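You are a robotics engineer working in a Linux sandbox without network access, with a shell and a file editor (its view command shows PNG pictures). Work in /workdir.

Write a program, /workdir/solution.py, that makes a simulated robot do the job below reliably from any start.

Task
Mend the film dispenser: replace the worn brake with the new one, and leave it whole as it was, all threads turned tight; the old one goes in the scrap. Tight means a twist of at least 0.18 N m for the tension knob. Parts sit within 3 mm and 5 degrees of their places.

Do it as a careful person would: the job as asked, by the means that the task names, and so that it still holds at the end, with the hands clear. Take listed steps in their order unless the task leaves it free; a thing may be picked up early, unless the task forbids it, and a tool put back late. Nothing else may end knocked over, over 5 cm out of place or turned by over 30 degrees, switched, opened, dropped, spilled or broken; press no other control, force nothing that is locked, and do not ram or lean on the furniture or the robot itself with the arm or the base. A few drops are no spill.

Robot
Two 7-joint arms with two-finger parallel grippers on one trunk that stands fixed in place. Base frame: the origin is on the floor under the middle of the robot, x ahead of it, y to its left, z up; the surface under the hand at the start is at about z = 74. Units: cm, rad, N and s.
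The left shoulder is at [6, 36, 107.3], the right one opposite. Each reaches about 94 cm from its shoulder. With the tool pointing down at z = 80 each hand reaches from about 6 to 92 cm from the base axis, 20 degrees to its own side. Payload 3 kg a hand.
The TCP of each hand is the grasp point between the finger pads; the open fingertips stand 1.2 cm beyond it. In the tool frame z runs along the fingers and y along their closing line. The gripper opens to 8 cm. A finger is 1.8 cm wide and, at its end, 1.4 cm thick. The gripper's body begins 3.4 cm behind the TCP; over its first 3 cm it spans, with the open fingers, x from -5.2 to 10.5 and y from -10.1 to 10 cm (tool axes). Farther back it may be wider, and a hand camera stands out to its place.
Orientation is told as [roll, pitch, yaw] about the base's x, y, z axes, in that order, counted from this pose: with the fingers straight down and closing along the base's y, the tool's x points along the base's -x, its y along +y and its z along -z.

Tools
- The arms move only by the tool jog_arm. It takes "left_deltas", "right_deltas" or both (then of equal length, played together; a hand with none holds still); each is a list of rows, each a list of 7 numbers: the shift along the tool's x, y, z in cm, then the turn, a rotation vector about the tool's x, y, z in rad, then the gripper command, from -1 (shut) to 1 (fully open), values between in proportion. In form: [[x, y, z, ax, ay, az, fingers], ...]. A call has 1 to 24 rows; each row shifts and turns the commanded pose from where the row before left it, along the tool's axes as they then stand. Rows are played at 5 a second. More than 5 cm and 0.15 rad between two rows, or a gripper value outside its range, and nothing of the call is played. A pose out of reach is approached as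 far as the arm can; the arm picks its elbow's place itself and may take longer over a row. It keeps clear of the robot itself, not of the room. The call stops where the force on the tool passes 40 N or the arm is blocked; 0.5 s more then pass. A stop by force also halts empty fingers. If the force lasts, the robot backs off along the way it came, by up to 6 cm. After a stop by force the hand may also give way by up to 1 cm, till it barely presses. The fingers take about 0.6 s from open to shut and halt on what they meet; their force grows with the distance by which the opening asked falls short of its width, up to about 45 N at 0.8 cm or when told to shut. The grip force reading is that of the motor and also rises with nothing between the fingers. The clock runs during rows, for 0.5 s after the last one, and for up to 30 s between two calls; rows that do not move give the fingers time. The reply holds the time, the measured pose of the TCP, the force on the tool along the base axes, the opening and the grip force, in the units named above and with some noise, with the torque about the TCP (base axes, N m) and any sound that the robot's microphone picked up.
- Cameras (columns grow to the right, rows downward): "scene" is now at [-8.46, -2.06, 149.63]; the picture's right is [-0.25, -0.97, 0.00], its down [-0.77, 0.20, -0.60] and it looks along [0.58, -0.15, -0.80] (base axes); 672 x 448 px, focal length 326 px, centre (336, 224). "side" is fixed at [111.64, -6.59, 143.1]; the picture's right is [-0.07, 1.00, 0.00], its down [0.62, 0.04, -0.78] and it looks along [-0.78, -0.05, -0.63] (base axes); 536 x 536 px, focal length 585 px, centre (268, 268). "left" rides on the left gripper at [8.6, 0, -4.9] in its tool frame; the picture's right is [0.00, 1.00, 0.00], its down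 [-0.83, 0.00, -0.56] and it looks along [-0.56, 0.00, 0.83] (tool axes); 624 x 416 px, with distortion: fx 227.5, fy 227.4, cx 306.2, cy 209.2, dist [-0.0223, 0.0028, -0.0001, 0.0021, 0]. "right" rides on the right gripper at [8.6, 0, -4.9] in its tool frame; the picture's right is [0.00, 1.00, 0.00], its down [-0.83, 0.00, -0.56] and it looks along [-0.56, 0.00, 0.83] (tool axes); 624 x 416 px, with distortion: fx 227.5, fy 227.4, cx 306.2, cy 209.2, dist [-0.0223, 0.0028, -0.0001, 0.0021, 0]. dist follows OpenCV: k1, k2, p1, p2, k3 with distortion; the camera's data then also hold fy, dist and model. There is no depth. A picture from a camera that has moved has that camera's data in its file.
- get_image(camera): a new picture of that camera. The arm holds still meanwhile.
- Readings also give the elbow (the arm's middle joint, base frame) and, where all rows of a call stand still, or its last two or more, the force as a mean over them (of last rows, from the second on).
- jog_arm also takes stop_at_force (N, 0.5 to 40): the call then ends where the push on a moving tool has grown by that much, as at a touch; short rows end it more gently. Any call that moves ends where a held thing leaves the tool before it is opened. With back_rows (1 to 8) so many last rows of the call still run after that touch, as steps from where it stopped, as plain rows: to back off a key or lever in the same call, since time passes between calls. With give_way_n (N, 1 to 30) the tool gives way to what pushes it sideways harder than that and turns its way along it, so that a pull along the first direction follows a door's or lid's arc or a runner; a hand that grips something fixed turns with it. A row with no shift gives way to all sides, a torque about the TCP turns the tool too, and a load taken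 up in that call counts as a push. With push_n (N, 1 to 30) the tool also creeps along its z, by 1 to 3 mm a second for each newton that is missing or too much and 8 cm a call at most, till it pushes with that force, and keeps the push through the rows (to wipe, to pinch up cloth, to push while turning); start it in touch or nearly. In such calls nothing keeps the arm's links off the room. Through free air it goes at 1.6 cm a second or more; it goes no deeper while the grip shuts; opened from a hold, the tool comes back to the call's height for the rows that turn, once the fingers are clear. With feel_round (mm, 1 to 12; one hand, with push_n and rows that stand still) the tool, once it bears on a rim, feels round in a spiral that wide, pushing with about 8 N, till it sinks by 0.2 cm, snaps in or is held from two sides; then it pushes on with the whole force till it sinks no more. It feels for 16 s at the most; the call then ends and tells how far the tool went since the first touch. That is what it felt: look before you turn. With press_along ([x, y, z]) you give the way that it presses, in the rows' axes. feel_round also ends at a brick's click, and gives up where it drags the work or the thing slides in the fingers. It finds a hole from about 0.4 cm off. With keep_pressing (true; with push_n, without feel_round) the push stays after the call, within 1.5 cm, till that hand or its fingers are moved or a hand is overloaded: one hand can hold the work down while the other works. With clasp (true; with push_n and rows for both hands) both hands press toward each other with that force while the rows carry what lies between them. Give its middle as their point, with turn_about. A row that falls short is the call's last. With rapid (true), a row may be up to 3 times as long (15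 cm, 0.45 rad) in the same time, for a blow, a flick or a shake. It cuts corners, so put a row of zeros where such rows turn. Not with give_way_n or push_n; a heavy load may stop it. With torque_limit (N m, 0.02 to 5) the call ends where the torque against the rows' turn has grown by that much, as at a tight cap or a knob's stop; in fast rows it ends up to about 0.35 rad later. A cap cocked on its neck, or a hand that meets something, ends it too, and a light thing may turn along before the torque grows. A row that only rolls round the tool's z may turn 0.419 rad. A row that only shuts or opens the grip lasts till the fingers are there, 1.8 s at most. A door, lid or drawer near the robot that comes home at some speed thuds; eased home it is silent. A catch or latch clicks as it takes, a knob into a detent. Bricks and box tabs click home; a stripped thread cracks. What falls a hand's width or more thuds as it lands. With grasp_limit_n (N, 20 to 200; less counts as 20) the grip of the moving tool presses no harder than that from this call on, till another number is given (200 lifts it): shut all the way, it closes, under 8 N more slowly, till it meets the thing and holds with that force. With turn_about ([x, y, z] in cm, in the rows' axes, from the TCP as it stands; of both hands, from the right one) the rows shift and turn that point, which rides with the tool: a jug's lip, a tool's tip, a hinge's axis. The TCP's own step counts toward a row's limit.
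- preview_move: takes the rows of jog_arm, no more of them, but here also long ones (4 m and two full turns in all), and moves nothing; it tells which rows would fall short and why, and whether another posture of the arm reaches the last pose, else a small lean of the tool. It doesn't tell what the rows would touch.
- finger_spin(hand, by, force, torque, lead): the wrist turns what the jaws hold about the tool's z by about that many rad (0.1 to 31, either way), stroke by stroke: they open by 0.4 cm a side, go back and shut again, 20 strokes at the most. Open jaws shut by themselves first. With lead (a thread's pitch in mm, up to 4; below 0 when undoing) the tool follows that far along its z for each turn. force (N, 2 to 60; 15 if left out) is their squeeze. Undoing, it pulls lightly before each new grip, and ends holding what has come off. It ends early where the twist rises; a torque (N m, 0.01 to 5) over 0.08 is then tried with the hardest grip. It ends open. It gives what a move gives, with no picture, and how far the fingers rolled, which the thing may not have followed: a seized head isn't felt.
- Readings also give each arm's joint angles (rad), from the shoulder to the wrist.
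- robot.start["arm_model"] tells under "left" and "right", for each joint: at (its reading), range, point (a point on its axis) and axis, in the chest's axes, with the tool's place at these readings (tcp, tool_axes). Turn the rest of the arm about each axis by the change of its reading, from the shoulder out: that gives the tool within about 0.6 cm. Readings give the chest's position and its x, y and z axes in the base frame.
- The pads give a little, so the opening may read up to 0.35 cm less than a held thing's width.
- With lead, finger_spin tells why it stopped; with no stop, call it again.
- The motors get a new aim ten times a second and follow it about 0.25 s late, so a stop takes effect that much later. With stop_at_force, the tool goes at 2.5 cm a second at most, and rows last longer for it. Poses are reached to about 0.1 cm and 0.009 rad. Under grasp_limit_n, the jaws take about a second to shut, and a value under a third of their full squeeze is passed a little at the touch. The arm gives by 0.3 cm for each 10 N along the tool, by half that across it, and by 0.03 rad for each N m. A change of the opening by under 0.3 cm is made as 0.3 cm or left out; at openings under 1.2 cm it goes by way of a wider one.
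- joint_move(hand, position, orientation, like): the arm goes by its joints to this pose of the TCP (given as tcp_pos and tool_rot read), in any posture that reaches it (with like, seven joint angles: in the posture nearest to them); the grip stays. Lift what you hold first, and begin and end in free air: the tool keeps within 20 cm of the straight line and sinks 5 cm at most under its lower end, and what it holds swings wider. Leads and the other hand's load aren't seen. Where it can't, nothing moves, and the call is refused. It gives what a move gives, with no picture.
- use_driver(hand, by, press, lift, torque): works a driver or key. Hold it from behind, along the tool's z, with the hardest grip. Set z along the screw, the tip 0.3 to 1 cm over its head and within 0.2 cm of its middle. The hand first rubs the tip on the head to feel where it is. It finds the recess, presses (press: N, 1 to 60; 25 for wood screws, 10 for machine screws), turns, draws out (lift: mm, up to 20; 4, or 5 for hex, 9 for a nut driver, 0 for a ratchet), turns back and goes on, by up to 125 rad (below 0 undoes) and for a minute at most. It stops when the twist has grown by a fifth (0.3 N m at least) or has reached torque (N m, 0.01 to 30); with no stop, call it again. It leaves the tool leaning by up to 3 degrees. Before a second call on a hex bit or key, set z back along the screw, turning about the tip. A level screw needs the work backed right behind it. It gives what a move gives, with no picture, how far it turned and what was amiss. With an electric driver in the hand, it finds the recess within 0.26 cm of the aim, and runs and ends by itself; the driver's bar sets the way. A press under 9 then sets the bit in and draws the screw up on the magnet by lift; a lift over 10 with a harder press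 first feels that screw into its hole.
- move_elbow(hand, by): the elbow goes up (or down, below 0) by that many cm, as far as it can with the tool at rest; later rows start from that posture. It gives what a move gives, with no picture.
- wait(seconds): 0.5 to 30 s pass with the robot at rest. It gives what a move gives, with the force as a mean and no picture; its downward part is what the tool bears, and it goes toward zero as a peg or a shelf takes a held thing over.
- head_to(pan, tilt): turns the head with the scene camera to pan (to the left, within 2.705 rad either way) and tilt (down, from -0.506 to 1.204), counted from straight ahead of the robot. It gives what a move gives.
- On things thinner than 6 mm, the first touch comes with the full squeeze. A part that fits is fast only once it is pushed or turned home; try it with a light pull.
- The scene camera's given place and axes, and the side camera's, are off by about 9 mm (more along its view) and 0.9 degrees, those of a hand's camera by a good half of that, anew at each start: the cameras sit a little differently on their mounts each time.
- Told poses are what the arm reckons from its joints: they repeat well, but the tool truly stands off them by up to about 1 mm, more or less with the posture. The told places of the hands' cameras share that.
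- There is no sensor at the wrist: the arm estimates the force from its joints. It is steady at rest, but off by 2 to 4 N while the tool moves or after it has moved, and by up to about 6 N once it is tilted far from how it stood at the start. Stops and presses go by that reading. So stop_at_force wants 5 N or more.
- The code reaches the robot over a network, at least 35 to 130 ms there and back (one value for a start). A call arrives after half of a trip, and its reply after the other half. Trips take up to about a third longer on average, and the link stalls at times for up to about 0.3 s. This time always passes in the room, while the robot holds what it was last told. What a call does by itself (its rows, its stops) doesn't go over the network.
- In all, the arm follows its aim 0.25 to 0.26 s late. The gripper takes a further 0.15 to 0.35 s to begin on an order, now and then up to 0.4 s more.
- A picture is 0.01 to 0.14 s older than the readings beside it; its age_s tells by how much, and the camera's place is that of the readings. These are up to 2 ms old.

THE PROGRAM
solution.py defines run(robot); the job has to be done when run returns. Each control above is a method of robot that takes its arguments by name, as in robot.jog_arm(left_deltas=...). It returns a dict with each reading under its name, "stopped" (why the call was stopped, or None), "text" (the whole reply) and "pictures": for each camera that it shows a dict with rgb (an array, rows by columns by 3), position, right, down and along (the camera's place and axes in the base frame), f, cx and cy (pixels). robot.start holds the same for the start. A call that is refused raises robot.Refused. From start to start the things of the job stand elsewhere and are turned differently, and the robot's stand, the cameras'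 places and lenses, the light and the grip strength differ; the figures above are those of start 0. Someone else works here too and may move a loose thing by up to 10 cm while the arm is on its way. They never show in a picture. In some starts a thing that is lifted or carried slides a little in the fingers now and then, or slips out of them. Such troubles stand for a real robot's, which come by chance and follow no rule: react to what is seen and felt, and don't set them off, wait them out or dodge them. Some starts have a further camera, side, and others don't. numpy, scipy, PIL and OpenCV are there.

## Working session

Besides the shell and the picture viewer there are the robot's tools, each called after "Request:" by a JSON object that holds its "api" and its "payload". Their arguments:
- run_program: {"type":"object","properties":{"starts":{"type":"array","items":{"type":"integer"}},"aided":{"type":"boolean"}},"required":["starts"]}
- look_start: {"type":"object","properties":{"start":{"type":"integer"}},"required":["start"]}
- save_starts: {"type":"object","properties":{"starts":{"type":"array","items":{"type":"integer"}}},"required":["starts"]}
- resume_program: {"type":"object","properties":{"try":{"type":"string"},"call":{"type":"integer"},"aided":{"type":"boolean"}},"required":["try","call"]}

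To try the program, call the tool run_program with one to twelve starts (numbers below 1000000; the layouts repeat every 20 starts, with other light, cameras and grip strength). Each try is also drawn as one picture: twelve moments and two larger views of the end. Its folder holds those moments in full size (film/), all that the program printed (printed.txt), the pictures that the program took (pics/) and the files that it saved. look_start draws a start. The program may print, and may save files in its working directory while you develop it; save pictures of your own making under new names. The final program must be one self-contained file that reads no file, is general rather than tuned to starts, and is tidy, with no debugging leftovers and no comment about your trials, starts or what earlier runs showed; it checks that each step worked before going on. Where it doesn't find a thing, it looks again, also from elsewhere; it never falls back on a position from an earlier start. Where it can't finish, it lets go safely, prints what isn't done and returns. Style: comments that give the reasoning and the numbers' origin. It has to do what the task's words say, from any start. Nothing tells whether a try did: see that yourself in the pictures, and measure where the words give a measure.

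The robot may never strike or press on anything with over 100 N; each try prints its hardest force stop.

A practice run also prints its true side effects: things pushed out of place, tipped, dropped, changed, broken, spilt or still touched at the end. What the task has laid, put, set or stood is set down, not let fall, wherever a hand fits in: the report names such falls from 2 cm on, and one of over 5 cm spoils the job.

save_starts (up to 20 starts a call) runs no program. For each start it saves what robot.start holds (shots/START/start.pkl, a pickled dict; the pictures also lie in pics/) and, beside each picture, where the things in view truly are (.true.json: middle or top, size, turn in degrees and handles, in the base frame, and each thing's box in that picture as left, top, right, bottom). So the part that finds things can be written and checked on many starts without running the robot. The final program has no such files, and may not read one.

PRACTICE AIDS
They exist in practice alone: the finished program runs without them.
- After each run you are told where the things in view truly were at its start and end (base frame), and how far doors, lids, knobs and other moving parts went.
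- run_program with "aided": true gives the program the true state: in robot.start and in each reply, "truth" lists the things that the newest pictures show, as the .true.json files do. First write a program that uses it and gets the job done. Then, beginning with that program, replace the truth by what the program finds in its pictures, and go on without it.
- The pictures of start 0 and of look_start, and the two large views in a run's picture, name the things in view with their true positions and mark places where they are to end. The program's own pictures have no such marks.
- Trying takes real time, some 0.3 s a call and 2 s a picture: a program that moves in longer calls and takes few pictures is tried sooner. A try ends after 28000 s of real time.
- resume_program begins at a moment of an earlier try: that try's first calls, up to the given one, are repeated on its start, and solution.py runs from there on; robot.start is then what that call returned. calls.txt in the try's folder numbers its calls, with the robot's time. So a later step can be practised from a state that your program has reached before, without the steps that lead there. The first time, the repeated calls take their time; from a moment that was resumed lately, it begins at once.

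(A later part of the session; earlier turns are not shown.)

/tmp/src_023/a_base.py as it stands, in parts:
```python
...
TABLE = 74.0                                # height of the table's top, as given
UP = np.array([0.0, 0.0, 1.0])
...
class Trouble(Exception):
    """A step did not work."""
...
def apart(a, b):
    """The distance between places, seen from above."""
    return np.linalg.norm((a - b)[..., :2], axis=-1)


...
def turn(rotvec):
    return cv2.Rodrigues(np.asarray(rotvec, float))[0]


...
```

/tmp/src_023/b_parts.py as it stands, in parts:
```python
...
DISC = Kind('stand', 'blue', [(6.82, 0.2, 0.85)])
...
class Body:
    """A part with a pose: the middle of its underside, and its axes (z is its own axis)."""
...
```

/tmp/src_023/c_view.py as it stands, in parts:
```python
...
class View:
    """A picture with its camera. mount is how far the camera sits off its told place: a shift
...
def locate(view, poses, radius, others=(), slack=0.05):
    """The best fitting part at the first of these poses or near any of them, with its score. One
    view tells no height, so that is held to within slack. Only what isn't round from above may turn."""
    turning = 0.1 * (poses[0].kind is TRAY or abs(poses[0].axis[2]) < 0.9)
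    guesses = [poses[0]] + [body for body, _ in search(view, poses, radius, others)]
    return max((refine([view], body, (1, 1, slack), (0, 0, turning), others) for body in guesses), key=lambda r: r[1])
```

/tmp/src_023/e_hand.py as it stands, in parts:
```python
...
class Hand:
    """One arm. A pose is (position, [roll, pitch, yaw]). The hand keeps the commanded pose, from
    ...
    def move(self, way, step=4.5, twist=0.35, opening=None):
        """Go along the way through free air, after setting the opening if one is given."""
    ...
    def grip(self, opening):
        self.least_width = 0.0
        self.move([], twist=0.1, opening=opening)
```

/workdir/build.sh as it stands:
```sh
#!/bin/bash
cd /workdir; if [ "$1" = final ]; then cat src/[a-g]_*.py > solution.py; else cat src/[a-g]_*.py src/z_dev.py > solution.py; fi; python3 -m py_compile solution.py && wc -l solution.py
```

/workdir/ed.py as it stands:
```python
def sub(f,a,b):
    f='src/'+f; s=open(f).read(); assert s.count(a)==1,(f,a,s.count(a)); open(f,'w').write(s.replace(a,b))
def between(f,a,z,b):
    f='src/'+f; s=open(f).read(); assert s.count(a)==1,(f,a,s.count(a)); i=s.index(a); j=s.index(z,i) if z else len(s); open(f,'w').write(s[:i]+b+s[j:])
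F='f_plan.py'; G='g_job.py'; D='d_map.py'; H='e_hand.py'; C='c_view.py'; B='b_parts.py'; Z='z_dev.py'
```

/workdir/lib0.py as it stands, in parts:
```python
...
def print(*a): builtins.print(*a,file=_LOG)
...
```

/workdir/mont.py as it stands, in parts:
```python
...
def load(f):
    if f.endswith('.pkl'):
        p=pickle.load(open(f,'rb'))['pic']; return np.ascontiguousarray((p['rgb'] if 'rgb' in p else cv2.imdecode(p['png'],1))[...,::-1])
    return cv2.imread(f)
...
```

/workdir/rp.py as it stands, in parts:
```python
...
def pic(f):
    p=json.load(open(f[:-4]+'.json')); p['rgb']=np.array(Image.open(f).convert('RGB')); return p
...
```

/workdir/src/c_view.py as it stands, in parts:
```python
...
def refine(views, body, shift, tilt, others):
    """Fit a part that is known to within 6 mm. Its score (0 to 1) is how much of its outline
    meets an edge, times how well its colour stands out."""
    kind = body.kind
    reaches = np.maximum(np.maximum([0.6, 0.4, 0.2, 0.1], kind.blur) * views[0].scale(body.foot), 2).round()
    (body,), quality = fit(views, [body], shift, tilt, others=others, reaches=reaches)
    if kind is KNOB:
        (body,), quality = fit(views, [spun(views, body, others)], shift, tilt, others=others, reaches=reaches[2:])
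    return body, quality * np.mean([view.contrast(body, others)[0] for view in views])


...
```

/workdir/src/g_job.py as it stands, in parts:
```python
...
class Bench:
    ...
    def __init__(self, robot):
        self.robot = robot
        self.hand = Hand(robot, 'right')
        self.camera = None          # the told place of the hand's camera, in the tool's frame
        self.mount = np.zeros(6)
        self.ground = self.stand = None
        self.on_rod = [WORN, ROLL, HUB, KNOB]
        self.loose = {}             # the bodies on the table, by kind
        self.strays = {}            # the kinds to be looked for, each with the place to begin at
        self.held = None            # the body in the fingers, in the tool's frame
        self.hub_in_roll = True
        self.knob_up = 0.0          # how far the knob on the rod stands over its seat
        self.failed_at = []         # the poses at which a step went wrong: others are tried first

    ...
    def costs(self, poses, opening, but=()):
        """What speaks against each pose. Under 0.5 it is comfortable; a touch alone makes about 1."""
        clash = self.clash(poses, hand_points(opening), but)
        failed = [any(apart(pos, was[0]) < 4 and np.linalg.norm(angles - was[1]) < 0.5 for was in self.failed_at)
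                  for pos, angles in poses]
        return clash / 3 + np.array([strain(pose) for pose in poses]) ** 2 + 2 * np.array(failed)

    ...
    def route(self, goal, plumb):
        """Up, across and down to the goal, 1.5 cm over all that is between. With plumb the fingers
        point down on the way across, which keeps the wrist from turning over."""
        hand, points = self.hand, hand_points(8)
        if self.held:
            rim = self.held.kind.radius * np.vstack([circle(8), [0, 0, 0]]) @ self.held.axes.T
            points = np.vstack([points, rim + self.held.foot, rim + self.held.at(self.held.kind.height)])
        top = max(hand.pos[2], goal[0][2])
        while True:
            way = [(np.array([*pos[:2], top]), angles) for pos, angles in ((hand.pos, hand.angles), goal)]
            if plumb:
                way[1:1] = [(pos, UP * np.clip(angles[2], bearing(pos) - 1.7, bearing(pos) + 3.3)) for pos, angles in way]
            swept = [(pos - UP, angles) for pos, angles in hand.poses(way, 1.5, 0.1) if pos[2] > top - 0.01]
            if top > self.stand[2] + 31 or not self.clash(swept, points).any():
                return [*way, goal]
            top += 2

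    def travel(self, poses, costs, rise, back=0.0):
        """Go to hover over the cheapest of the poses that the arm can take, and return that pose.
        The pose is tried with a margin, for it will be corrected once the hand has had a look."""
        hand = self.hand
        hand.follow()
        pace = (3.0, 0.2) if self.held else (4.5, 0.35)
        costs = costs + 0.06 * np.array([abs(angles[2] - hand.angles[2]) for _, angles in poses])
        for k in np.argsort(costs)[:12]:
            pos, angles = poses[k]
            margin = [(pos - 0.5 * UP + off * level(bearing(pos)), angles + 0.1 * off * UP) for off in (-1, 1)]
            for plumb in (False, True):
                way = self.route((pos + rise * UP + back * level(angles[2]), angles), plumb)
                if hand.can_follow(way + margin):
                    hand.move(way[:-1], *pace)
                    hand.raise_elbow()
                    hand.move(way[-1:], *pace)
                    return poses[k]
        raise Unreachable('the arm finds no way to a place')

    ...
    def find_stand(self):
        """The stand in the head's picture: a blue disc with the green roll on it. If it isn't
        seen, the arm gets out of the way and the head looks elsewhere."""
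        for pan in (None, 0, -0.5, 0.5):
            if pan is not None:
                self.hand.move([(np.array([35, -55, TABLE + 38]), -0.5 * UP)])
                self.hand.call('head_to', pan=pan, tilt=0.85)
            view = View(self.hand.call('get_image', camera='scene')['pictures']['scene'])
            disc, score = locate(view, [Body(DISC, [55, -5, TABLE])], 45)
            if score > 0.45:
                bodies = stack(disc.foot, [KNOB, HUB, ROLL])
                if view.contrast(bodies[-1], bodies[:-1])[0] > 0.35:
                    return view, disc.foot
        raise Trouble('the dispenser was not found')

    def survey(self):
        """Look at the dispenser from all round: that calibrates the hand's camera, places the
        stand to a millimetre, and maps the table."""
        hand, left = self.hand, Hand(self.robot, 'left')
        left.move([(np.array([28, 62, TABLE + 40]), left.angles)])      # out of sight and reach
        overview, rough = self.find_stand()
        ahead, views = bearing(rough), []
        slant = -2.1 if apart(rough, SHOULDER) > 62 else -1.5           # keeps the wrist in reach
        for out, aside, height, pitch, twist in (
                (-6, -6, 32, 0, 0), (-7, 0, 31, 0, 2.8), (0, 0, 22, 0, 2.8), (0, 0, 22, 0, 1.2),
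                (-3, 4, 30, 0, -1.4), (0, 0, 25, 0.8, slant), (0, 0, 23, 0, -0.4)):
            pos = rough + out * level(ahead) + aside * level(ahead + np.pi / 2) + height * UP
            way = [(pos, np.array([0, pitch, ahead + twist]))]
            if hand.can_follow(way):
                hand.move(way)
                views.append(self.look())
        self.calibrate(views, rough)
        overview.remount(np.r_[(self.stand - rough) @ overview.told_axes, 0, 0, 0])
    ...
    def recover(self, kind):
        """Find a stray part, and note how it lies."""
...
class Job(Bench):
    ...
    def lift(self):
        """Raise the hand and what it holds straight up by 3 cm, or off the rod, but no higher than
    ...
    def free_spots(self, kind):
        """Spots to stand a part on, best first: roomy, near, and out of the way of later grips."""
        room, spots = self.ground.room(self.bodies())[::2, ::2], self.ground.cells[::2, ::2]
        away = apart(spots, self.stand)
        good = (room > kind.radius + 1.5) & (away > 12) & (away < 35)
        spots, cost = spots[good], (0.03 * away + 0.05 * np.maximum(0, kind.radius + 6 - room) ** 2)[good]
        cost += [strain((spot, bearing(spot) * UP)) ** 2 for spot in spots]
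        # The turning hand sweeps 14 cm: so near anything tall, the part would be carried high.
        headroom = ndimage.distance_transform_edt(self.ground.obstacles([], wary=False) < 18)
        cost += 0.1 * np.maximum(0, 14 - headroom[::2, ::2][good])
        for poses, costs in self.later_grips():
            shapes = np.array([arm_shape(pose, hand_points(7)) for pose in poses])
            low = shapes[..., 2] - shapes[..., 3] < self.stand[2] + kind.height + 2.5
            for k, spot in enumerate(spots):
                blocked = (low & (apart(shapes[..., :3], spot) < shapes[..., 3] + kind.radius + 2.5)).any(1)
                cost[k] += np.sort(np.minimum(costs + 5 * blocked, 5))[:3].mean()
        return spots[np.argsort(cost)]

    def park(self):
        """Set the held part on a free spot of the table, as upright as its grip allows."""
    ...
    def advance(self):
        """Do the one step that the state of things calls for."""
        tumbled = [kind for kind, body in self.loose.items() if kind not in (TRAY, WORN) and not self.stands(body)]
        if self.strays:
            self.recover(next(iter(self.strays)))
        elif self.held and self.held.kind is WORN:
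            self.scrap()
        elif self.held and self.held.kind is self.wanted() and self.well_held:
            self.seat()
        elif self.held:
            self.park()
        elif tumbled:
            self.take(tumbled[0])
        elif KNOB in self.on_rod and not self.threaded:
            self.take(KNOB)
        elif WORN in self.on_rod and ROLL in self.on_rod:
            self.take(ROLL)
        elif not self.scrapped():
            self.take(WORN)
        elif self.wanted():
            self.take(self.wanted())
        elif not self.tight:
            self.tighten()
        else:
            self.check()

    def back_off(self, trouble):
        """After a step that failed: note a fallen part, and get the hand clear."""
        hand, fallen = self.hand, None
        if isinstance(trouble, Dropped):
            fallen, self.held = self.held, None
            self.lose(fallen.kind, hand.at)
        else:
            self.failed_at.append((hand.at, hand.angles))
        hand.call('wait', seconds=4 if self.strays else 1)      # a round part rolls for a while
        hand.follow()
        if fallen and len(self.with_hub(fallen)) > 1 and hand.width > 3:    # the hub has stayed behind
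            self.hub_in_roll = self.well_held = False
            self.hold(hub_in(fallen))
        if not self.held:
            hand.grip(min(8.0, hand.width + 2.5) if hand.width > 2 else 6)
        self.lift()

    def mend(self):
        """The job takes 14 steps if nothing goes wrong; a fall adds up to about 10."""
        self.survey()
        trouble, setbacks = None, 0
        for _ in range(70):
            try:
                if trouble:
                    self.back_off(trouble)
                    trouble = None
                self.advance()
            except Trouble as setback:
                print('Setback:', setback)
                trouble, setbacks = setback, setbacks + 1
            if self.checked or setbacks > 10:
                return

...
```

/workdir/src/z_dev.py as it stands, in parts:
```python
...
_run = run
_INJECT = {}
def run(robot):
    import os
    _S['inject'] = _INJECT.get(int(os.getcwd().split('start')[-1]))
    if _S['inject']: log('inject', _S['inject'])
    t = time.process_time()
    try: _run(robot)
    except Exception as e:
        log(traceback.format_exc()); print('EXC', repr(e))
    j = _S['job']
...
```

Request:
{"api": "run_program", "payload": {"starts": [1009,130,133,134,137,138], "aided": true}}

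```text
start 1009: the program ran to its end; ended at 420 s after 237 calls; force stops 0; side effects: none; picture: runs/027_start1009/film.png
truly, at the start (base frame, cm): film dispenser stand middle [51.5, -2.8, 81.7], turned -111.0 degrees; new brake middle [34.6, -14.7, 75.6], turned -10.0 degrees; narrow film roll middle [51.5, -2.8, 81.8], turned -111.0 degrees; top hub middle [51.5, -2.8, 86.4], turned -111.0 degrees; tension knob middle [51.5, -2.8, 89.2], turned -111.0 degrees; worn brake middle [51.5, -2.8, 77.2], turned -111.0 degrees; scrap top [53.0, 12.8, 74.4], turned 90.0 degrees; caster wheel middle [58.4, 27.5, 81.7], turned to 0.0 degrees (shut 0.0, open 360.0); caster wheel middle [50.4, 27.5, 81.7], turned to -0.0 degrees (shut 0.0, open 360.0); caster wheel middle [58.4, 34.5, 81.7], turned to 0.0 degrees (shut 0.0, open 360.0); brake caster middle [58.2, 27.5, 78.4], turned 0.0 degrees; caster wheel middle [50.4, 34.5, 81.7], turned to -0.0 degrees (shut 0.0, open 360.0); brake caster middle [58.2, 34.5, 78.4], turned 0.0 degrees; screw tin middle [49.5, -31.5, 75.0], turned -100.0 degrees; plain caster middle [49.2, 27.5, 78.4], turned 0.0 degrees; scrap tray middle [53.0, 12.8, 75.4], turned -90.0 degrees
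truly, at the end (base frame, cm): film dispenser stand middle [51.4, -2.8, 81.7], turned -110.0 degrees; new brake middle [51.5, -2.9, 77.2], turned -9.0 degrees; narrow film roll middle [51.6, -2.9, 81.8], turned -126.0 degrees; top hub middle [51.5, -2.9, 86.4], turned -125.0 degrees; tension knob middle [51.4, -2.8, 89.2], turned -19.0 degrees; worn brake middle [54.1, 12.9, 76.0], turned -99.0 degrees; scrap top [53.0, 12.8, 74.4], turned 90.0 degrees; scrap tray middle [53.0, 12.8, 75.4], turned -90.0 degrees; caster wheel middle [50.4, 27.5, 81.7], turned to -0.0 degrees (shut 0.0, open 360.0); caster wheel middle [58.4, 27.5, 81.7], turned to 0.0 degrees (shut 0.0, open 360.0); plain caster middle [49.2, 27.5, 78.4], turned 0.0 degrees; brake caster middle [58.2, 27.5, 78.4], turned 0.0 degrees; caster wheel middle [50.4, 34.5, 81.7], turned to -0.0 degrees (shut 0.0, open 360.0); caster wheel middle [58.4, 34.5, 81.7], turned to 0.0 degrees (shut 0.0, open 360.0); caster block middle [53.0, 31.0, 75.7], turned -90.0 degrees; plain caster middle [49.2, 34.5, 78.4], turned 0.0 degrees
truly, parts that move: caster wheel turns from 0 (shut) to 360 (open) degrees: 0 at the start, 0 to 0 on the way, 0 at the end; caster wheel turns from 0 (shut) to 360 (open) degrees: -0 at the start, -0 to -0 on the way, -0 at the end; caster wheel turns from 0 (shut) to 360 (open) degrees: 0 at the start, 0 to 0 on the way, 0 at the end; caster wheel turns from 0 (shut) to 360 (open) degrees: -0 at the start, -0 to -0 on the way, -0 at the end; caster wheel turns from 0 (shut) to 360 (open) degrees: -0 at the start, -0 to -0 on the way, -0 at the end; red parts box inner wall turns from 90 (shut) to 0 (open) degrees: -0 at the start, -0 to -0 on the way, -0 at the end; red parts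 box wall top turns from 90 (shut) to 0 (open) degrees: -0 at the start, -0 to -0 on the way, -0 at the end; red parts box right front ear turns from 90 (shut) to 0 (open) degrees: -0 at the start, -0 to -0 on the way, -0 at the end
Setback: the part slipped out of the fingers
The dispenser is mended.
end 420.0 cpu 19

start 130: the program ran to its end; ended at 402 s after 218 calls; force stops 0; side effects: none; picture: runs/027_start130/film.png
truly, at the start (base frame, cm): film dispenser stand middle [53.2, -15.0, 81.7], turned -125.0 degrees; new brake middle [51.4, -30.1, 75.6], turned -149.0 degrees; narrow film roll middle [53.2, -15.0, 81.8], turned -125.0 degrees; top hub middle [53.2, -15.0, 86.4], turned -125.0 degrees; tension knob middle [53.2, -15.0, 89.2], turned -125.0 degrees; worn brake middle [53.2, -15.0, 77.2], turned -125.0 degrees; scrap top [53.0, 2.8, 74.4], turned 90.0 degrees; caster wheel middle [58.4, 17.5, 81.7], turned to 0.0 degrees (shut 0.0, open 360.0); caster wheel middle [50.4, 17.5, 81.7], turned to -0.0 degrees (shut 0.0, open 360.0); caster wheel middle [58.4, 24.5, 81.7], turned to 0.0 degrees (shut 0.0, open 360.0); brake caster middle [58.2, 17.5, 78.4], turned 0.0 degrees; caster wheel middle [50.4, 24.5, 81.7], turned to -0.0 degrees (shut 0.0, open 360.0); screw tin middle [49.5, -41.5, 75.0], turned -100.0 degrees; brake caster middle [58.2, 24.5, 78.4], turned 0.0 degrees; pin pack middle [56.5, -49.2, 75.0], turned -84.0 degrees; remote middle [41.5, -49.2, 74.9], turned -87.0 degrees
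truly, at the end (base frame, cm): film dispenser stand middle [53.2, -15.1, 81.7], turned -130.0 degrees; new brake middle [53.3, -15.1, 77.2], turned 167.0 degrees; narrow film roll middle [53.3, -15.1, 81.8], turned -130.0 degrees; top hub middle [53.3, -15.0, 86.4], turned -130.0 degrees; tension knob middle [53.2, -15.1, 89.2], turned -29.0 degrees; worn brake middle [52.9, 2.5, 76.0], turned 18.0 degrees; scrap top [53.0, 2.8, 74.4], turned 90.0 degrees; scrap tray middle [53.0, 2.8, 75.4], turned -90.0 degrees; caster wheel middle [50.4, 17.5, 81.7], turned to -0.0 degrees (shut 0.0, open 360.0); caster wheel middle [58.4, 17.5, 81.7], turned to 0.0 degrees (shut 0.0, open 360.0); plain caster middle [49.2, 17.5, 78.4], turned 0.0 degrees; brake caster middle [58.2, 17.5, 78.4], turned 0.0 degrees; caster wheel middle [50.4, 24.5, 81.7], turned to -0.0 degrees (shut 0.0, open 360.0); caster wheel middle [58.4, 24.5, 81.7], turned to 0.0 degrees (shut 0.0, open 360.0); caster block middle [53.0, 21.0, 75.7], turned -90.0 degrees; plain caster middle [49.2, 24.5, 78.4], turned 0.0 degrees
truly, parts that move: caster wheel turns from 0 (shut) to 360 (open) degrees: 0 at the start, 0 to 0 on the way, 0 at the end; caster wheel turns from 0 (shut) to 360 (open) degrees: -0 at the start, -0 to -0 on the way, -0 at the end; caster wheel turns from 0 (shut) to 360 (open) degrees: 0 at the start, 0 to 0 on the way, 0 at the end; caster wheel turns from 0 (shut) to 360 (open) degrees: -0 at the start, -0 to -0 on the way, -0 at the end; red parts box inner wall turns from 90 (shut) to 0 (open) degrees: -0 at the start, -0 to -0 on the way, -0 at the end; red parts box wall top turns from 90 (shut) to 0 (open) degrees: -0 at the start, -0 to -0 on the way, -0 at the end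; red parts box front wall turns from 90 (shut) to 0 (open) degrees: -0 at the start, -0 to -0 on the way, -0 at the end; red parts box right front ear turns from 90 (shut) to 0 (open) degrees: -0 at the start, -0 to -0 on the way, -0 at the end
The dispenser is mended.
end 401.8 cpu 20

start 133: the program ran to its end; ended at 405 s after 225 calls; force stops 0; side effects: none; picture: runs/027_start133/film.png
truly, at the start (base frame, cm): film dispenser stand middle [40.3, -0.5, 81.7], turned -77.0 degrees; new brake middle [38.4, -17.1, 75.6], turned 18.0 degrees; narrow film roll middle [40.3, -0.5, 81.8], turned -77.0 degrees; top hub middle [40.3, -0.5, 86.4], turned -77.0 degrees; tension knob middle [40.3, -0.5, 89.2], turned -77.0 degrees; worn brake middle [40.3, -0.5, 77.2], turned -77.0 degrees; scrap top [48.0, 17.8, 74.4], turned 90.0 degrees; caster wheel middle [53.4, 32.5, 81.7], turned to 0.0 degrees (shut 0.0, open 360.0); hook pack middle [54.5, -26.5, 75.0], turned -92.0 degrees; caster wheel middle [53.4, 39.5, 81.7], turned to 0.0 degrees (shut 0.0, open 360.0); pin pack middle [51.5, -34.2, 75.0], turned -84.0 degrees; caster wheel middle [45.4, 32.5, 81.7], turned to -0.0 degrees (shut 0.0, open 360.0); brake caster middle [53.2, 32.5, 78.4], turned 0.0 degrees; caster wheel middle [45.4, 39.5, 81.7], turned to -0.0 degrees (shut 0.0, open 360.0); brake caster middle [53.2, 39.5, 78.4], turned 0.0 degrees; screw tin middle [44.5, -26.5, 75.0], turned -100.0 degrees
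truly, at the end (base frame, cm): film dispenser stand middle [40.1, -0.6, 81.7], turned -81.0 degrees; new brake middle [40.1, -0.5, 77.2], turned 15.0 degrees; narrow film roll middle [40.1, -0.5, 81.8], turned -81.0 degrees; top hub middle [40.2, -0.6, 86.4], turned -81.0 degrees; tension knob middle [40.1, -0.6, 89.2], turned -62.0 degrees; worn brake middle [48.0, 18.7, 76.0], turned 34.0 degrees; scrap top [48.0, 17.8, 74.4], turned 90.0 degrees; scrap tray middle [48.0, 17.8, 75.4], turned -90.0 degrees; caster wheel middle [45.4, 32.5, 81.7], turned to -0.0 degrees (shut 0.0, open 360.0); caster wheel middle [53.4, 32.5, 81.7], turned to 0.0 degrees (shut 0.0, open 360.0); plain caster middle [44.2, 32.5, 78.4], turned 0.0 degrees; brake caster middle [53.2, 32.5, 78.4], turned 0.0 degrees; caster wheel middle [45.4, 39.5, 81.7], turned to -0.0 degrees (shut 0.0, open 360.0); caster wheel middle [53.4, 39.5, 81.7], turned to 0.0 degrees (shut 0.0, open 360.0); caster block middle [48.0, 36.0, 75.7], turned -90.0 degrees; dispenser leaflet middle [74.3, 4.0, 87.3], turned -93.0 degrees
truly, parts that move: caster wheel turns from 0 (shut) to 360 (open) degrees: 0 at the start, 0 to 0 on the way, 0 at the end; caster wheel turns from 0 (shut) to 360 (open) degrees: 0 at the start, 0 to 0 on the way, 0 at the end; caster wheel turns from 0 (shut) to 360 (open) degrees: -0 at the start, -0 to -0 on the way, -0 at the end; caster wheel turns from 0 (shut) to 360 (open) degrees: -0 at the start, -0 to -0 on the way, -0 at the end; red parts box left front ear turns from 90 (shut) to 0 (open) degrees: -0 at the start, -0 to -0 on the way, -0 at the end; red parts box inner wall turns from 90 (shut) to 0 (open) degrees: -0 at the start, -0 to -0 on the way, -0 at the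 end; red parts box wall top turns from 90 (shut) to 0 (open) degrees: -0 at the start, -0 to -0 on the way, -0 at the end; red parts box front wall turns from 90 (shut) to 0 (open) degrees: -0 at the start, -0 to -0 on the way, -0 at the end
The dispenser is mended.
end 404.6 cpu 19

start 134: the program ran to its end; ended at 393 s after 218 calls; force stops 0; side effects: none; picture: runs/027_start134/film.png
truly, at the start (base frame, cm): film dispenser stand middle [44.4, -6.0, 81.7], turned -90.0 degrees; new brake middle [40.1, -22.4, 75.6], turned 31.0 degrees; narrow film roll middle [44.4, -6.0, 81.8], turned -90.0 degrees; top hub middle [44.4, -6.0, 86.4], turned -90.0 degrees; tension knob middle [44.4, -6.0, 89.2], turned -90.0 degrees; worn brake middle [44.4, -6.0, 77.2], turned -90.0 degrees; scrap top [48.0, 7.8, 74.4], turned 90.0 degrees; hook pack middle [54.5, -36.5, 75.0], turned -92.0 degrees; screw tin middle [44.5, -36.5, 75.0], turned -100.0 degrees; pin pack middle [51.5, -44.2, 75.0], turned -84.0 degrees; caster wheel middle [53.4, 22.5, 81.7], turned to 0.0 degrees (shut 0.0, open 360.0); caster wheel middle [45.4, 22.5, 81.7], turned to -0.0 degrees (shut 0.0, open 360.0); dispenser leaflet middle [75.7, -18.8, 87.3], turned -86.0 degrees; brake caster middle [53.2, 22.5, 78.4], turned 0.0 degrees; caster wheel middle [53.4, 29.5, 81.7], turned to 0.0 degrees (shut 0.0, open 360.0); remote middle [36.5, -44.2, 74.9], turned -87.0 degrees
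truly, at the end (base frame, cm): film dispenser stand middle [44.2, -6.2, 81.7], turned -93.0 degrees; new brake middle [44.3, -6.1, 77.2], turned 36.0 degrees; narrow film roll middle [44.3, -6.0, 81.8], turned -108.0 degrees; top hub middle [44.2, -6.1, 86.4], turned -108.0 degrees; tension knob middle [44.2, -6.2, 89.2], turned -29.0 degrees; worn brake middle [47.8, 8.2, 76.0], turned -70.0 degrees; scrap top [48.0, 7.8, 74.4], turned 90.0 degrees; scrap tray middle [48.0, 7.8, 75.4], turned -90.0 degrees; caster wheel middle [45.4, 22.5, 81.7], turned to -0.0 degrees (shut 0.0, open 360.0); caster wheel middle [53.4, 22.5, 81.7], turned to 0.0 degrees (shut 0.0, open 360.0); plain caster middle [44.2, 22.5, 78.4], turned 0.0 degrees; brake caster middle [53.2, 22.5, 78.4], turned 0.0 degrees; caster wheel middle [45.4, 29.5, 81.7], turned to -0.0 degrees (shut 0.0, open 360.0); caster wheel middle [53.4, 29.5, 81.7], turned to 0.0 degrees (shut 0.0, open 360.0); caster block middle [48.0, 26.0, 75.7], turned -90.0 degrees; plain caster middle [44.2, 29.5, 78.4], turned 0.0 degrees
truly, parts that move: caster wheel turns from 0 (shut) to 360 (open) degrees: 0 at the start, 0 to 0 on the way, 0 at the end; caster wheel turns from 0 (shut) to 360 (open) degrees: -0 at the start, -0 to -0 on the way, -0 at the end; caster wheel turns from 0 (shut) to 360 (open) degrees: 0 at the start, 0 to 0 on the way, 0 at the end; red parts box inner wall turns from 90 (shut) to 0 (open) degrees: -0 at the start, -0 to -0 on the way, -0 at the end; red parts box wall top turns from 90 (shut) to 0 (open) degrees: -0 at the start, -0 to -0 on the way, -0 at the end; red parts box left front ear turns from 90 (shut) to 0 (open) degrees: -0 at the start, -0 to -0 on the way, -0 at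 the end; caster wheel turns from 0 (shut) to 360 (open) degrees: -0 at the start, -0 to -0 on the way, -0 at the end; caster wheel turns from 0 (shut) to 360 (open) degrees: -0 at the start, -0 to -0 on the way, -0 at the end
The dispenser is mended.
end 392.8 cpu 19

start 137: the program ran to its end; ended at 410 s after 216 calls; force stops 0; side effects: none; picture: runs/027_start137/film.png
truly, at the start (base frame, cm): film dispenser stand middle [53.6, -11.2, 81.7], turned -96.0 degrees; new brake middle [45.6, -27.4, 75.6], turned -111.0 degrees; narrow film roll middle [53.6, -11.2, 81.8], turned -96.0 degrees; top hub middle [53.6, -11.2, 86.4], turned -96.0 degrees; tension knob middle [53.6, -11.2, 89.2], turned -96.0 degrees; worn brake middle [53.6, -11.2, 77.2], turned -96.0 degrees; scrap top [48.0, 7.8, 74.4], turned 90.0 degrees; screw tin middle [44.5, -36.5, 75.0], turned -100.0 degrees; hook pack middle [54.5, -36.5, 75.0], turned -92.0 degrees; caster wheel middle [45.4, 22.5, 81.7], turned to -0.0 degrees (shut 0.0, open 360.0); doorstop middle [34.0, -36.5, 75.1], turned 175.0 degrees; pin pack middle [51.5, -44.2, 75.0], turned -84.0 degrees; remote middle [36.5, -44.2, 74.9], turned -87.0 degrees; plain caster middle [44.3, 22.5, 78.4], turned 0.0 degrees; caster wheel middle [53.4, 22.5, 81.7], turned to 0.0 degrees (shut 0.0, open 360.0); scrap tray middle [48.0, 7.8, 75.4], turned -90.0 degrees
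truly, at the end (base frame, cm): film dispenser stand middle [53.5, -11.1, 81.7], turned -95.0 degrees; new brake middle [53.5, -11.1, 77.2], turned -111.0 degrees; narrow film roll middle [53.4, -11.1, 81.8], turned -95.0 degrees; top hub middle [53.4, -11.1, 86.4], turned -95.0 degrees; tension knob middle [53.5, -11.1, 89.2], turned -24.0 degrees; worn brake middle [48.4, 7.8, 76.0], turned 32.0 degrees; scrap top [48.0, 7.8, 74.4], turned 90.0 degrees; scrap tray middle [48.0, 7.8, 75.4], turned -90.0 degrees; caster wheel middle [45.4, 22.5, 81.7], turned to -0.0 degrees (shut 0.0, open 360.0); caster wheel middle [53.4, 22.5, 81.7], turned to 0.0 degrees (shut 0.0, open 360.0); plain caster middle [44.3, 22.5, 78.4], turned 0.0 degrees; brake caster middle [53.2, 22.5, 78.4], turned 0.0 degrees; caster wheel middle [45.4, 29.5, 81.7], turned to -0.0 degrees (shut 0.0, open 360.0); caster wheel middle [53.4, 29.5, 81.7], turned to 0.0 degrees (shut 0.0, open 360.0); caster block middle [48.0, 26.0, 75.7], turned -90.0 degrees; plain caster middle [44.3, 29.5, 78.4], turned 0.0 degrees
truly, parts that move: caster wheel turns from 0 (shut) to 360 (open) degrees: -0 at the start, -0 to -0 on the way, -0 at the end; caster wheel turns from 0 (shut) to 360 (open) degrees: 0 at the start, 0 to 0 on the way, 0 at the end; caster wheel turns from 0 (shut) to 360 (open) degrees: -0 at the start, -0 to -0 on the way, 0 at the end; caster wheel turns from 0 (shut) to 360 (open) degrees: -0 at the start, -0 to -0 on the way, -0 at the end; caster wheel turns from 0 (shut) to 360 (open) degrees: 0 at the start, 0 to 0 on the way, 0 at the end; red parts box inner wall turns from 90 (shut) to 0 (open) degrees: -0 at the start, -0 to -0 on the way, -0 at the end; red parts box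 wall top turns from 90 (shut) to 0 (open) degrees: -0 at the start, -0 to -0 on the way, -0 at the end; red parts box front wall turns from 90 (shut) to 0 (open) degrees: -0 at the start, -0 to -0 on the way, -0 at the end
The dispenser is mended.
end 409.8 cpu 19

start 138: the program ran to its end; ended at 422 s after 232 calls; force stops 0; side effects: none; picture: runs/027_start138/film.png
truly, at the start (base frame, cm): film dispenser stand middle [47.2, -11.8, 81.7], turned -95.0 degrees; new brake middle [34.5, -17.3, 75.6], turned 177.0 degrees; narrow film roll middle [47.2, -11.8, 81.8], turned -95.0 degrees; top hub middle [47.2, -11.8, 86.4], turned -95.0 degrees; tension knob middle [47.2, -11.8, 89.2], turned -95.0 degrees; worn brake middle [47.2, -11.8, 77.2], turned -95.0 degrees; scrap top [48.0, 7.8, 74.4], turned 90.0 degrees; caster wheel middle [45.4, 22.5, 81.7], turned to -0.0 degrees (shut 0.0, open 360.0); scrap tray middle [48.0, 7.8, 75.4], turned -90.0 degrees; caster wheel middle [53.4, 22.5, 81.7], turned to 0.0 degrees (shut 0.0, open 360.0); plain caster middle [44.3, 22.5, 78.4], turned 0.0 degrees; brake caster middle [53.2, 22.5, 78.4], turned 0.0 degrees; caster wheel middle [45.4, 29.5, 81.7], turned to -0.0 degrees (shut 0.0, open 360.0); caster wheel middle [53.4, 29.5, 81.7], turned to 0.0 degrees (shut 0.0, open 360.0); hook pack middle [54.5, -36.5, 75.0], turned -92.0 degrees; plain caster middle [44.3, 29.5, 78.4], turned 0.0 degrees
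truly, at the end (base frame, cm): film dispenser stand middle [47.0, -11.8, 81.7], turned -101.0 degrees; new brake middle [47.0, -11.8, 77.2], turned 168.0 degrees; narrow film roll middle [47.1, -11.8, 81.8], turned -101.0 degrees; top hub middle [47.0, -11.8, 86.4], turned -101.0 degrees; tension knob middle [47.0, -11.8, 89.2], turned -39.0 degrees; worn brake middle [48.1, 7.7, 76.0], turned 48.0 degrees; scrap top [48.0, 7.8, 74.4], turned 90.0 degrees; scrap tray middle [48.0, 7.8, 75.4], turned -90.0 degrees; caster wheel middle [45.4, 22.5, 81.7], turned to -0.0 degrees (shut 0.0, open 360.0); caster wheel middle [53.4, 22.5, 81.7], turned to 0.0 degrees (shut 0.0, open 360.0); plain caster middle [44.3, 22.5, 78.4], turned 0.0 degrees; brake caster middle [53.2, 22.5, 78.4], turned 0.0 degrees; caster wheel middle [45.4, 29.5, 81.7], turned to -0.0 degrees (shut 0.0, open 360.0); caster wheel middle [53.4, 29.5, 81.7], turned to 0.0 degrees (shut 0.0, open 360.0); caster block middle [48.0, 26.0, 75.7], turned -90.0 degrees; plain caster middle [44.3, 29.5, 78.4], turned 0.0 degrees
truly, parts that move: caster wheel turns from 0 (shut) to 360 (open) degrees: -0 at the start, -0 to -0 on the way, -0 at the end; caster wheel turns from 0 (shut) to 360 (open) degrees: 0 at the start, 0 to 0 on the way, 0 at the end; caster wheel turns from 0 (shut) to 360 (open) degrees: -0 at the start, -0 to -0 on the way, -0 at the end; caster wheel turns from 0 (shut) to 360 (open) degrees: 0 at the start, 0 to 0 on the way, 0 at the end; caster wheel turns from 0 (shut) to 360 (open) degrees: -0 at the start, -0 to -0 on the way, -0 at the end; red parts box inner wall turns from 90 (shut) to 0 (open) degrees: -0 at the start, -0 to -0 on the way, -0 at the end; red parts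 box wall top turns from 90 (shut) to 0 (open) degrees: -0 at the start, -0 to -0 on the way, -0 at the end; red parts box front wall turns from 90 (shut) to 0 (open) degrees: -0 at the start, -0 to -0 on the way, -0 at the end
The dispenser is mended.
end 422.2 cpu 20
```

```bash
cd /workdir; python3 summ.py 027; for s in 1009 130 133 134 137 138; do grep -h "measure_held\|= measure_stand" runs/027_start$s/log.txt | sed 's/.*ERR//' | awk '{printf "%s %s %s;", $1,$(NF-4),$(NF-3)}'; echo; done; grep -n -B8 -A12 "Dropped" runs/027_start1009/log.txt | cut -c1-190 | head -34
```

```text
== 027_start130 ['The dispenser is mended.', 'end 401.8 cpu 20']
   seats 3 low 0 lines 0 twists -0.02 -0.01 0.60 0.40
== 027_start133 ['The dispenser is mended.', 'end 404.6 cpu 19']
   seats 3 low 0 lines 0 twists 0.10 0.07 0.27 0.20 0.65 0.87
== 027_start134 ['The dispenser is mended.', 'end 392.8 cpu 19']
   seats 3 low 0 lines 0 twists -0.11 -0.12 -0.21 0.51 0.59
== 027_start137 ['The dispenser is mended.', 'end 409.8 cpu 19']
   seats 3 low 0 lines 0 twists -0.05 -0.15 0.31 0.55
== 027_start138 ['The dispenser is mended.', 'end 422.2 cpu 20']
   seats 4 low 0 lines 0 twists 0.07 0.04 0.41 0.39 0.43 0.38 0.46 0.67
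== 027_start1009 ['The dispenser is mended.', 'end 420.0 cpu 19']
   take worn brake 150.4 : 98 jog_ 166.4 50.95 -2.58 82.47 w 0.98 35 rel -4.5 0.1 2.8 t0 the held thing left the tool
   recover worn brake 178.0 : = has_fallen_home True 0.94/0
   seats 3 low 0 lines 2 twists -0.03 0.08 0.42 0.33 0.33 -0.07 0.47 0.56
stand 0.08 0.00;stand 0.03 0.01;stand 0.07 -0.01;stand 0.07 0.06;stand 0.01 0.02;new -0.05 0.06;stand 0.01 0.05;film 0.02 -0.01;stand 0.05 0.05;tension 0.07 0.01;stand 0.05 0.02;stand 0.02 0.04;stand 0.07 0.05;
stand 0.05 -0.00;stand -0.04 -0.01;stand 0.01 0.09;new -0.04 0.11;stand -0.02 0.17;film 0.03 0.01;stand -0.01 -0.02;tension 0.02 0.02;stand 0.01 0.01;stand -0.02 -0.03;stand 0.08 0.06;
stand -0.04 0.04;stand -0.06 0.07;stand -0.12 0.17;new -0.06 -0.05;stand -0.05 0.01;film 0.11 0.04;stand -0.00 0.05;tension -0.01 -0.02;stand -0.09 0.05;stand 0.04 0.06;stand -0.01 0.15;
stand 0.05 -0.00;stand -0.01 -0.00;stand -0.04 -0.11;new -0.04 0.12;stand -0.15 0.16;film 0.04 -0.06;stand 0.01 0.02;tension -0.07 0.04;stand 0.01 0.02;stand 0.05 0.06;stand 0.00 0.25;
stand -0.17 0.03;stand 0.02 -0.00;stand -0.02 0.03;new -0.12 0.06;stand -0.05 0.12;film -0.07 0.03;stand -0.11 0.03;tension 0.04 0.04;stand -0.04 0.09;stand -0.13 0.04;stand -0.10 0.15;
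stand -0.01 -0.01;stand 0.02 -0.01;stand -0.02 0.11;new 0.01 -0.04;stand 0.06 0.02;new -0.05 0.01;stand 0.04 0.08;film -0.07 0.06;stand 0.02 0.01;tension 0.02 -0.03;stand 0.03 0.02;stand 0.06 0.00;stand -0.01 0.08;
98-  92 pic 13 approach
99-= measure_stand True 0.99/0 0.99/0 ERR stand 0.07 -0.01 0.01 tilt 0.0/0
100-  93 jog_ 154.4 50.91 -2.79 91.51 | 0.01 1.13 3.09 F 0 -1 2 Tz -0.01 w 6.06 0 
101-  94 jog_ 155.1 50.97 -2.64 91.53 | -0.01 1.13 3.07 F 0 -1 1 Tz -0.06 w 6.06 0 
102-  95 jog_ 160.6 51.13 -2.60 79.88 | -0.01 1.13 3.06 F -0 -1 3 Tz -0.1 w 6.06 0 
103-  96 jog_ 162.2 51.03 -2.60 78.67 | -0.01 1.13 3.06 F 1 1 2 Tz -0.15 w 6.06 0 
104-  97 jog_ 164.1 51.03 -2.60 78.68 | -0.01 1.13 3.06 F 1 1 2 Tz -0.17 w 3.49 35 
105-  98 jog_ 166.4 50.95 -2.58 82.47 | -0.00 1.13 3.07 F -1 0 -2 Tz -0.03 w 0.98 35 rel -4.5 0.1 2.8 t0 stopped in row 9 (right hand): the held thing left the tool; the commanded pose is no
106:!! take Dropped('the part slipped out of the fingers')
107-> back_off  worn brake 166.4
108-  99 wait 171.0 50.95 -2.58 82.47 | -0.00 1.13 3.07 F 0 1 -1 Tz 0.01 w 0.98 35 
109-  100 jog_ 172.8 50.95 -2.59 82.47 | -0.01 1.13 3.06 F 0 0 -0 Tz -0.06 w 6.05 0 
110-  101 jog_ 178.0 51.02 -2.63 92.40 | -0.01 1.13 3.06 F 1 0 0 Tz -0.04 w 6.05 0 
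111-> recover worn brake  178.0
112-  103 jog_ 180.6 59.67 -3.30 103.04 | -0.00 0.00 3.07 F -1 0 -1 Tz -0.04 w 6.05 0 
113-= travel cost 2.06 (min 2.06) pitch 0.00 twist 2.53
114-  104 pic 14 has_fallen_home
115-= measure_stand True 0.98/0 0.98/0 ERR stand 0.07 0.06 0.01 tilt 0.0/0
116-= has_fallen_home True 0.94/0
117-> take worn brake  180.6
118-  106 jog_ 182.6 50.88 -2.56 103.05 | -0.00 1.14 3.08 F 1 -1 -1 Tz 0.03 w 8.0 0 
```

```bash
cd /workdir && grep -h "= measure_\(loose\|stand\) False" runs/0[12]*_start*/log.txt | sed 's/.*measure_//; s/False.*ERR//' | awk '{print $1,$2,$3}' | sed 's/ -\?[0-9.]*$//' | sort | uniq -c
python3 - <<'E'
from ed import *
sub(G,"""        if self.strays:
            self.recover(next(iter(self.strays)))
""","""        if not self.ground:
            self.survey()
        elif self.strays:
            self.recover(next(iter(self.strays)))
""")
sub(G,"""            hand.grip(min(8.0, hand.width + 2.5) if hand.width > 2 else 6)
        self.lift()
""","""            hand.grip(min(8.0, hand.width + 2.5) if hand.width > 2 else 6)
        if self.ground:
            self.lift()
""")
sub(G,'''        """The job takes 14 steps if nothing goes wrong; a fall adds up to about 10."""
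        self.survey()
''','''        """The job takes 15 steps if nothing goes wrong; a fall adds up to about 10."""
''')
sub(G,"""        try:
            if self.held:
                self.lift()
                self.park()
        except Trouble as trouble:
            print('Setback:', trouble)
""","""        for _ in range(3):      # a spot that turns out to be taken is not chosen again
            try:
                if self.held:
                    self.lift()
                    self.park()
            except Trouble as trouble:
                print('Setback:', trouble)
""")
sub(G,'''        """The stand in the head's picture: a blue disc with the green roll on it. If it isn't
        seen, the arm gets out of the way and the head looks elsewhere."""''','''        """The stand in the head's picture: a blue disc with the green roll on it, anywhere within
        45 cm of the middle of the reach. If it isn't seen, the arm gets out of the way and the
        head looks elsewhere."""''')
sub(G,"locate(view, [Body(DISC, [55, -5, TABLE])], 45)","locate(view, [Body(DISC, [50, 0, TABLE])], 45)")
sub(G,"""        for out, aside, height, pitch, twist in (
""","""        # The high views map the table. The low ones, 7 cm over the knob and a quarter turn apart,
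        # and the slanting one tell the camera's shift from its turn.
        for out, aside, height, pitch, twist in (
""")
sub(C,'''    """Fit a part that is known to within 6 mm. Its score (0 to 1) is how much of its outline
    meets an edge, times how well its colour stands out."""''','''    """Fit a part that is known to within 6 mm. Its score (0 to 1) is how much of its outline
    meets an edge, times how well its colour stands out. Two thirds of each, 0.45, make a sure
    sighting anywhere; where a part is expected, less will do."""''')
sub(G,'''        """Spots to stand a part on, best first: roomy, near, and out of the way of later grips."""''','''        """Spots to stand a part on, best first: roomy, near, and out of the way of later grips.
        The weights put these wishes on the scale of costs(), where a touch makes about 1."""''')
sub(Z,"_INJECT = {}\n","""_INJECT = {}
_cal = Job.calibrate; _FAIL = {141: 1}
def _cal2(self, *a):
    import os
    s = int(os.getcwd().split('start')[-1])
    if _FAIL.get(s): _FAIL[s] -= 1; raise Trouble('injected')
    return _cal(self, *a)
Job.calibrate = _cal2
""")
E
./build.sh; ls shots | tr '\n' ' '; cat > t11.py <<'E'
from rp import *
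import time
for r in sorted(glob.glob('runs/02[347]_start*'))+sorted(glob.glob('runs/021_start*')):
    fs=sorted(glob.glob(r+'/pics/*_scene.png'))
    if len(fs)<2: continue
    sv=View(pic(fs[1])); a,sa=locate(sv,[Body(DISC,[55,-5,TABLE])],45); b,sb=locate(sv,[Body(DISC,[50,0,TABLE])],45)
    print(r[14:],'%.1f/%.2f'%(apart(a.foot,b.foot),sb),end='; ')
E
python3 t11.py
```

```text
      3 loose tension knob
      1 loose worn brake
1696 solution.py
0 1 10 11 12 13 14 15 16 17 18 19 2 3 4 5 6 7 8 9 107 0.0/0.71; 108 0.0/0.74; 109 0.0/0.74; 111 0.0/0.73; 112 0.0/0.74; 115 0.0/0.77; 116 0.0/0.82; 120 0.0/0.71; 125 0.0/0.73; 126 0.0/0.74; 1000 0.0/0.77; 1001 0.0/0.79; 1002 0.0/0.72; 1003 0.0/0.74; 1004 0.0/0.70; 1005 0.0/0.79; 1006 0.0/0.78; 1007 0.0/0.77; 1008 0.0/0.77; 1009 0.0/0.73; 1009 0.0/0.73; 130 0.0/0.74; 133 0.0/0.78; 134 0.0/0.79; 137 0.0/0.75; 138 0.0/0.74; 15 0.0/0.76; 16 0.0/0.80; 17 0.0/0.73; 18 0.0/0.76; 19 0.0/0.81; 
```

Request:
{"api": "run_program", "payload": {"starts": [141], "aided": true}}

```text
start 141: the program ran to its end; ended at 56 s after 55 calls; force stops 0; side effects: none; picture: runs/028_start141/film.png
truly, at the start (base frame, cm): film dispenser stand middle [40.8, -3.6, 81.7], turned -93.0 degrees; new brake middle [54.4, -3.3, 75.6], turned -11.0 degrees; narrow film roll middle [40.8, -3.6, 81.8], turned -93.0 degrees; top hub middle [40.8, -3.6, 86.4], turned -93.0 degrees; tension knob middle [40.8, -3.6, 89.2], turned -93.0 degrees; worn brake middle [40.8, -3.6, 77.2], turned -93.0 degrees; scrap top [48.0, 12.8, 74.4], turned 90.0 degrees; caster wheel middle [53.4, 27.5, 81.7], turned to 0.0 degrees (shut 0.0, open 360.0); caster wheel middle [45.4, 27.5, 81.7], turned to -0.0 degrees (shut 0.0,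 open 360.0); hook pack middle [54.5, -31.5, 75.0], turned -92.0 degrees; pin pack middle [51.5, -39.2, 75.0], turned -84.0 degrees; caster wheel middle [53.4, 34.5, 81.7], turned to 0.0 degrees (shut 0.0, open 360.0); screw tin middle [44.5, -31.5, 75.0], turned -100.0 degrees; brake caster middle [53.2, 27.5, 78.4], turned 0.0 degrees; caster wheel middle [45.4, 34.5, 81.7], turned to -0.0 degrees (shut 0.0, open 360.0); plain caster middle [44.3, 27.5, 78.4], turned 0.0 degrees
truly, at the end (base frame, cm): film dispenser stand middle [40.8, -3.6, 81.7], turned -93.0 degrees; new brake middle [54.4, -3.3, 75.6], turned -11.0 degrees; narrow film roll middle [40.8, -3.6, 81.8], turned -93.0 degrees; top hub middle [40.8, -3.6, 86.4], turned -93.0 degrees; tension knob middle [40.8, -3.6, 89.2], turned -93.0 degrees; worn brake middle [40.8, -3.6, 77.2], turned -93.0 degrees; scrap top [48.0, 12.8, 74.4], turned 90.0 degrees; scrap tray middle [48.0, 12.8, 75.4], turned -90.0 degrees; caster wheel middle [45.4, 27.5, 81.7], turned to -0.0 degrees (shut 0.0, open 360.0); caster wheel middle [53.4, 27.5, 81.7], turned to 0.0 degrees (shut 0.0, open 360.0); plain caster middle [44.3, 27.5, 78.4], turned 0.0 degrees; screw tin middle [44.5, -31.5, 75.0], turned -100.0 degrees; doorstop middle [34.0, -31.5, 75.1], turned 175.0 degrees; dispenser leaflet middle [76.1, -7.7, 87.3], turned -71.0 degrees; brake caster middle [53.2, 27.5, 78.4], turned 0.0 degrees; hook pack middle [54.5, -31.5, 75.0], turned -92.0 degrees
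truly, parts that move: caster wheel turns from 0 (shut) to 360 (open) degrees: 0 at the start, 0 to 0 on the way, 0 at the end; caster wheel turns from 0 (shut) to 360 (open) degrees: -0 at the start, -0 to -0 on the way, -0 at the end; caster wheel turns from 0 (shut) to 360 (open) degrees: 0 at the start, 0 to 0 on the way, 0 at the end; caster wheel turns from 0 (shut) to 360 (open) degrees: -0 at the start, -0 to -0 on the way, -0 at the end; red parts box inner wall turns from 90 (shut) to 0 (open) degrees: -0 at the start, -0 to -0 on the way, -0 at the end; red parts box wall top turns from 90 (shut) to 0 (open) degrees: -0 at the start, -0 to -0 on the way, -0 at the end; red parts box left front ear turns from 90 (shut) to 0 (open) degrees: -0 at the start, -0 to -0 on the way, -0 at the end; caster wheel turns from 0 (shut) to 360 (open) degrees: -0 at the start, -0 to -0 on the way, -0 at the end
Setback: injected
Setback: the arm did not reach its pose (out of reach)
Setback: the arm did not reach its pose (out of reach)
Setback: the arm did not reach its pose (out of reach)
Setback: the arm did not reach its pose (out of reach)
Setback: the arm did not reach its pose (out of reach)
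Setback: the arm did not reach its pose (out of reach)
Setback: the arm did not reach its pose (out of reach)
Setback: the arm did not reach its pose (out of reach)
Setback: the arm did not reach its pose (out of reach)
Setback: the arm did not reach its pose (out of reach)
Not done: the worn brake is not in the scrap; the new brake is not on the rod; the knob has not been tightened.
end 55.5 cpu 1
```

```bash
cd /workdir && sed -n 1,32p runs/028_start141/log.txt | cut -c1-170
```

```text
> survey  0
  1 jog_ 3.7 28.03 61.98 113.95 | 0.00 0.00 0.00 F -1 -1 0 Tz 0.16 w 7.99 0 
  2 pic 1 find_stand
  4 jog_ 6.1 40.29 -11.54 105.96 | -0.00 0.00 0.77 F 0 0 1 Tz 0.23 w 7.99 0 
  5 pic 2 survey
  7 jog_ 8.6 35.52 -7.92 105.02 | 0.00 0.00 -2.71 F 0 -0 1 Tz 0.05 w 7.99 0 
  8 pic 3 survey
  10 jog_ 10.1 40.66 -3.04 96.03 | 0.00 -0.00 -2.72 F 1 -0 1 Tz 0.01 w 7.99 0 
  11 pic 4 survey
  13 jog_ 12.0 40.65 -3.04 96.04 | 0.00 0.00 1.95 F 0 0 1 Tz 0.16 w 7.99 0 
  14 pic 5 survey
  16 jog_ 14.4 35.70 -2.26 104.00 | 0.00 0.00 -0.65 F 2 0 1 Tz 0.12 w 7.99 0 
  17 pic 6 survey
  19 jog_ 16.0 40.59 -3.04 99.01 | 0.01 0.80 -0.73 F -1 -1 2 Tz 0.1 w 7.99 0 
  20 pic 7 survey
  22 jog_ 17.6 40.60 -3.07 97.06 | -0.00 -0.00 0.37 F 1 -0 1 Tz 0.17 w 7.99 0 
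  23 pic 8 survey
!! survey Trouble('injected')
> back_off   17.6
  24 wait 19.3 40.62 -3.02 97.04 | 0.00 -0.00 0.36 F 0 -0 1 Tz 0.2 w 7.99 0 
  25 jog_ 20.1 40.62 -3.02 97.04 | 0.00 -0.00 0.36 F 0 -0 1 Tz 0.2 w 7.99 0 
> survey  20.1
  26 jog_ 23.3 3.35 105.15 117.01 | -0.00 0.00 0.00 F 0 0 -1 Tz 0.15 w 7.99 0 
!! survey Trouble('the arm did not reach its pose (out of reach)')
> back_off   23.3
  27 wait 24.9 40.60 -3.06 97.04 | 0.00 -0.00 0.36 F 0 0 1 Tz 0.18 w 7.99 0 
  28 jog_ 25.7 40.60 -3.06 97.04 | 0.00 -0.00 0.36 F 0 0 1 Tz 0.19 w 7.99 0 
> survey  25.7
  29 jog_ 27.3 0.91 109.51 117.25 | -0.00 -0.00 0.00 F 1 1 0 Tz 0.14 w 7.99 0 
!! survey Trouble('the arm did not reach its pose (out of reach)')
> back_off   27.3
  30 wait 28.9 40.57 -3.01 97.02 | 0.00 -0.00 0.36 F 0 0 1 Tz 0.11 w 7.99 0 
```

```bash
cd /workdir && python3 - <<'E'
from ed import *
sub(G,"""        self.robot = robot
        self.hand = Hand(robot, 'right')
""","""        self.hand, self.idle_hand = Hand(robot, 'right'), Hand(robot, 'left')
""")
sub(G,"""        hand, left = self.hand, Hand(self.robot, 'left')
        left.move([(np.array([28, 62, TABLE + 40]), left.angles)])      # out of sight and reach
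""","""        hand = self.hand
        self.idle_hand.move([(np.array([28, 62, TABLE + 40]), 0 * UP)])     # out of sight and reach
""")
E
grep -n "self.robot" src/g_job.py; ./build.sh; python3 - <<'E'
import pickle,glob,numpy as np
print(np.unique(np.array([pickle.load(open(f,'rb'))['left_tool_rot'] for f in glob.glob('shots/*/start.pkl')]).round(1),axis=0))
E
```

```text
1695 solution.py
[[0. 0. 0.]]
```

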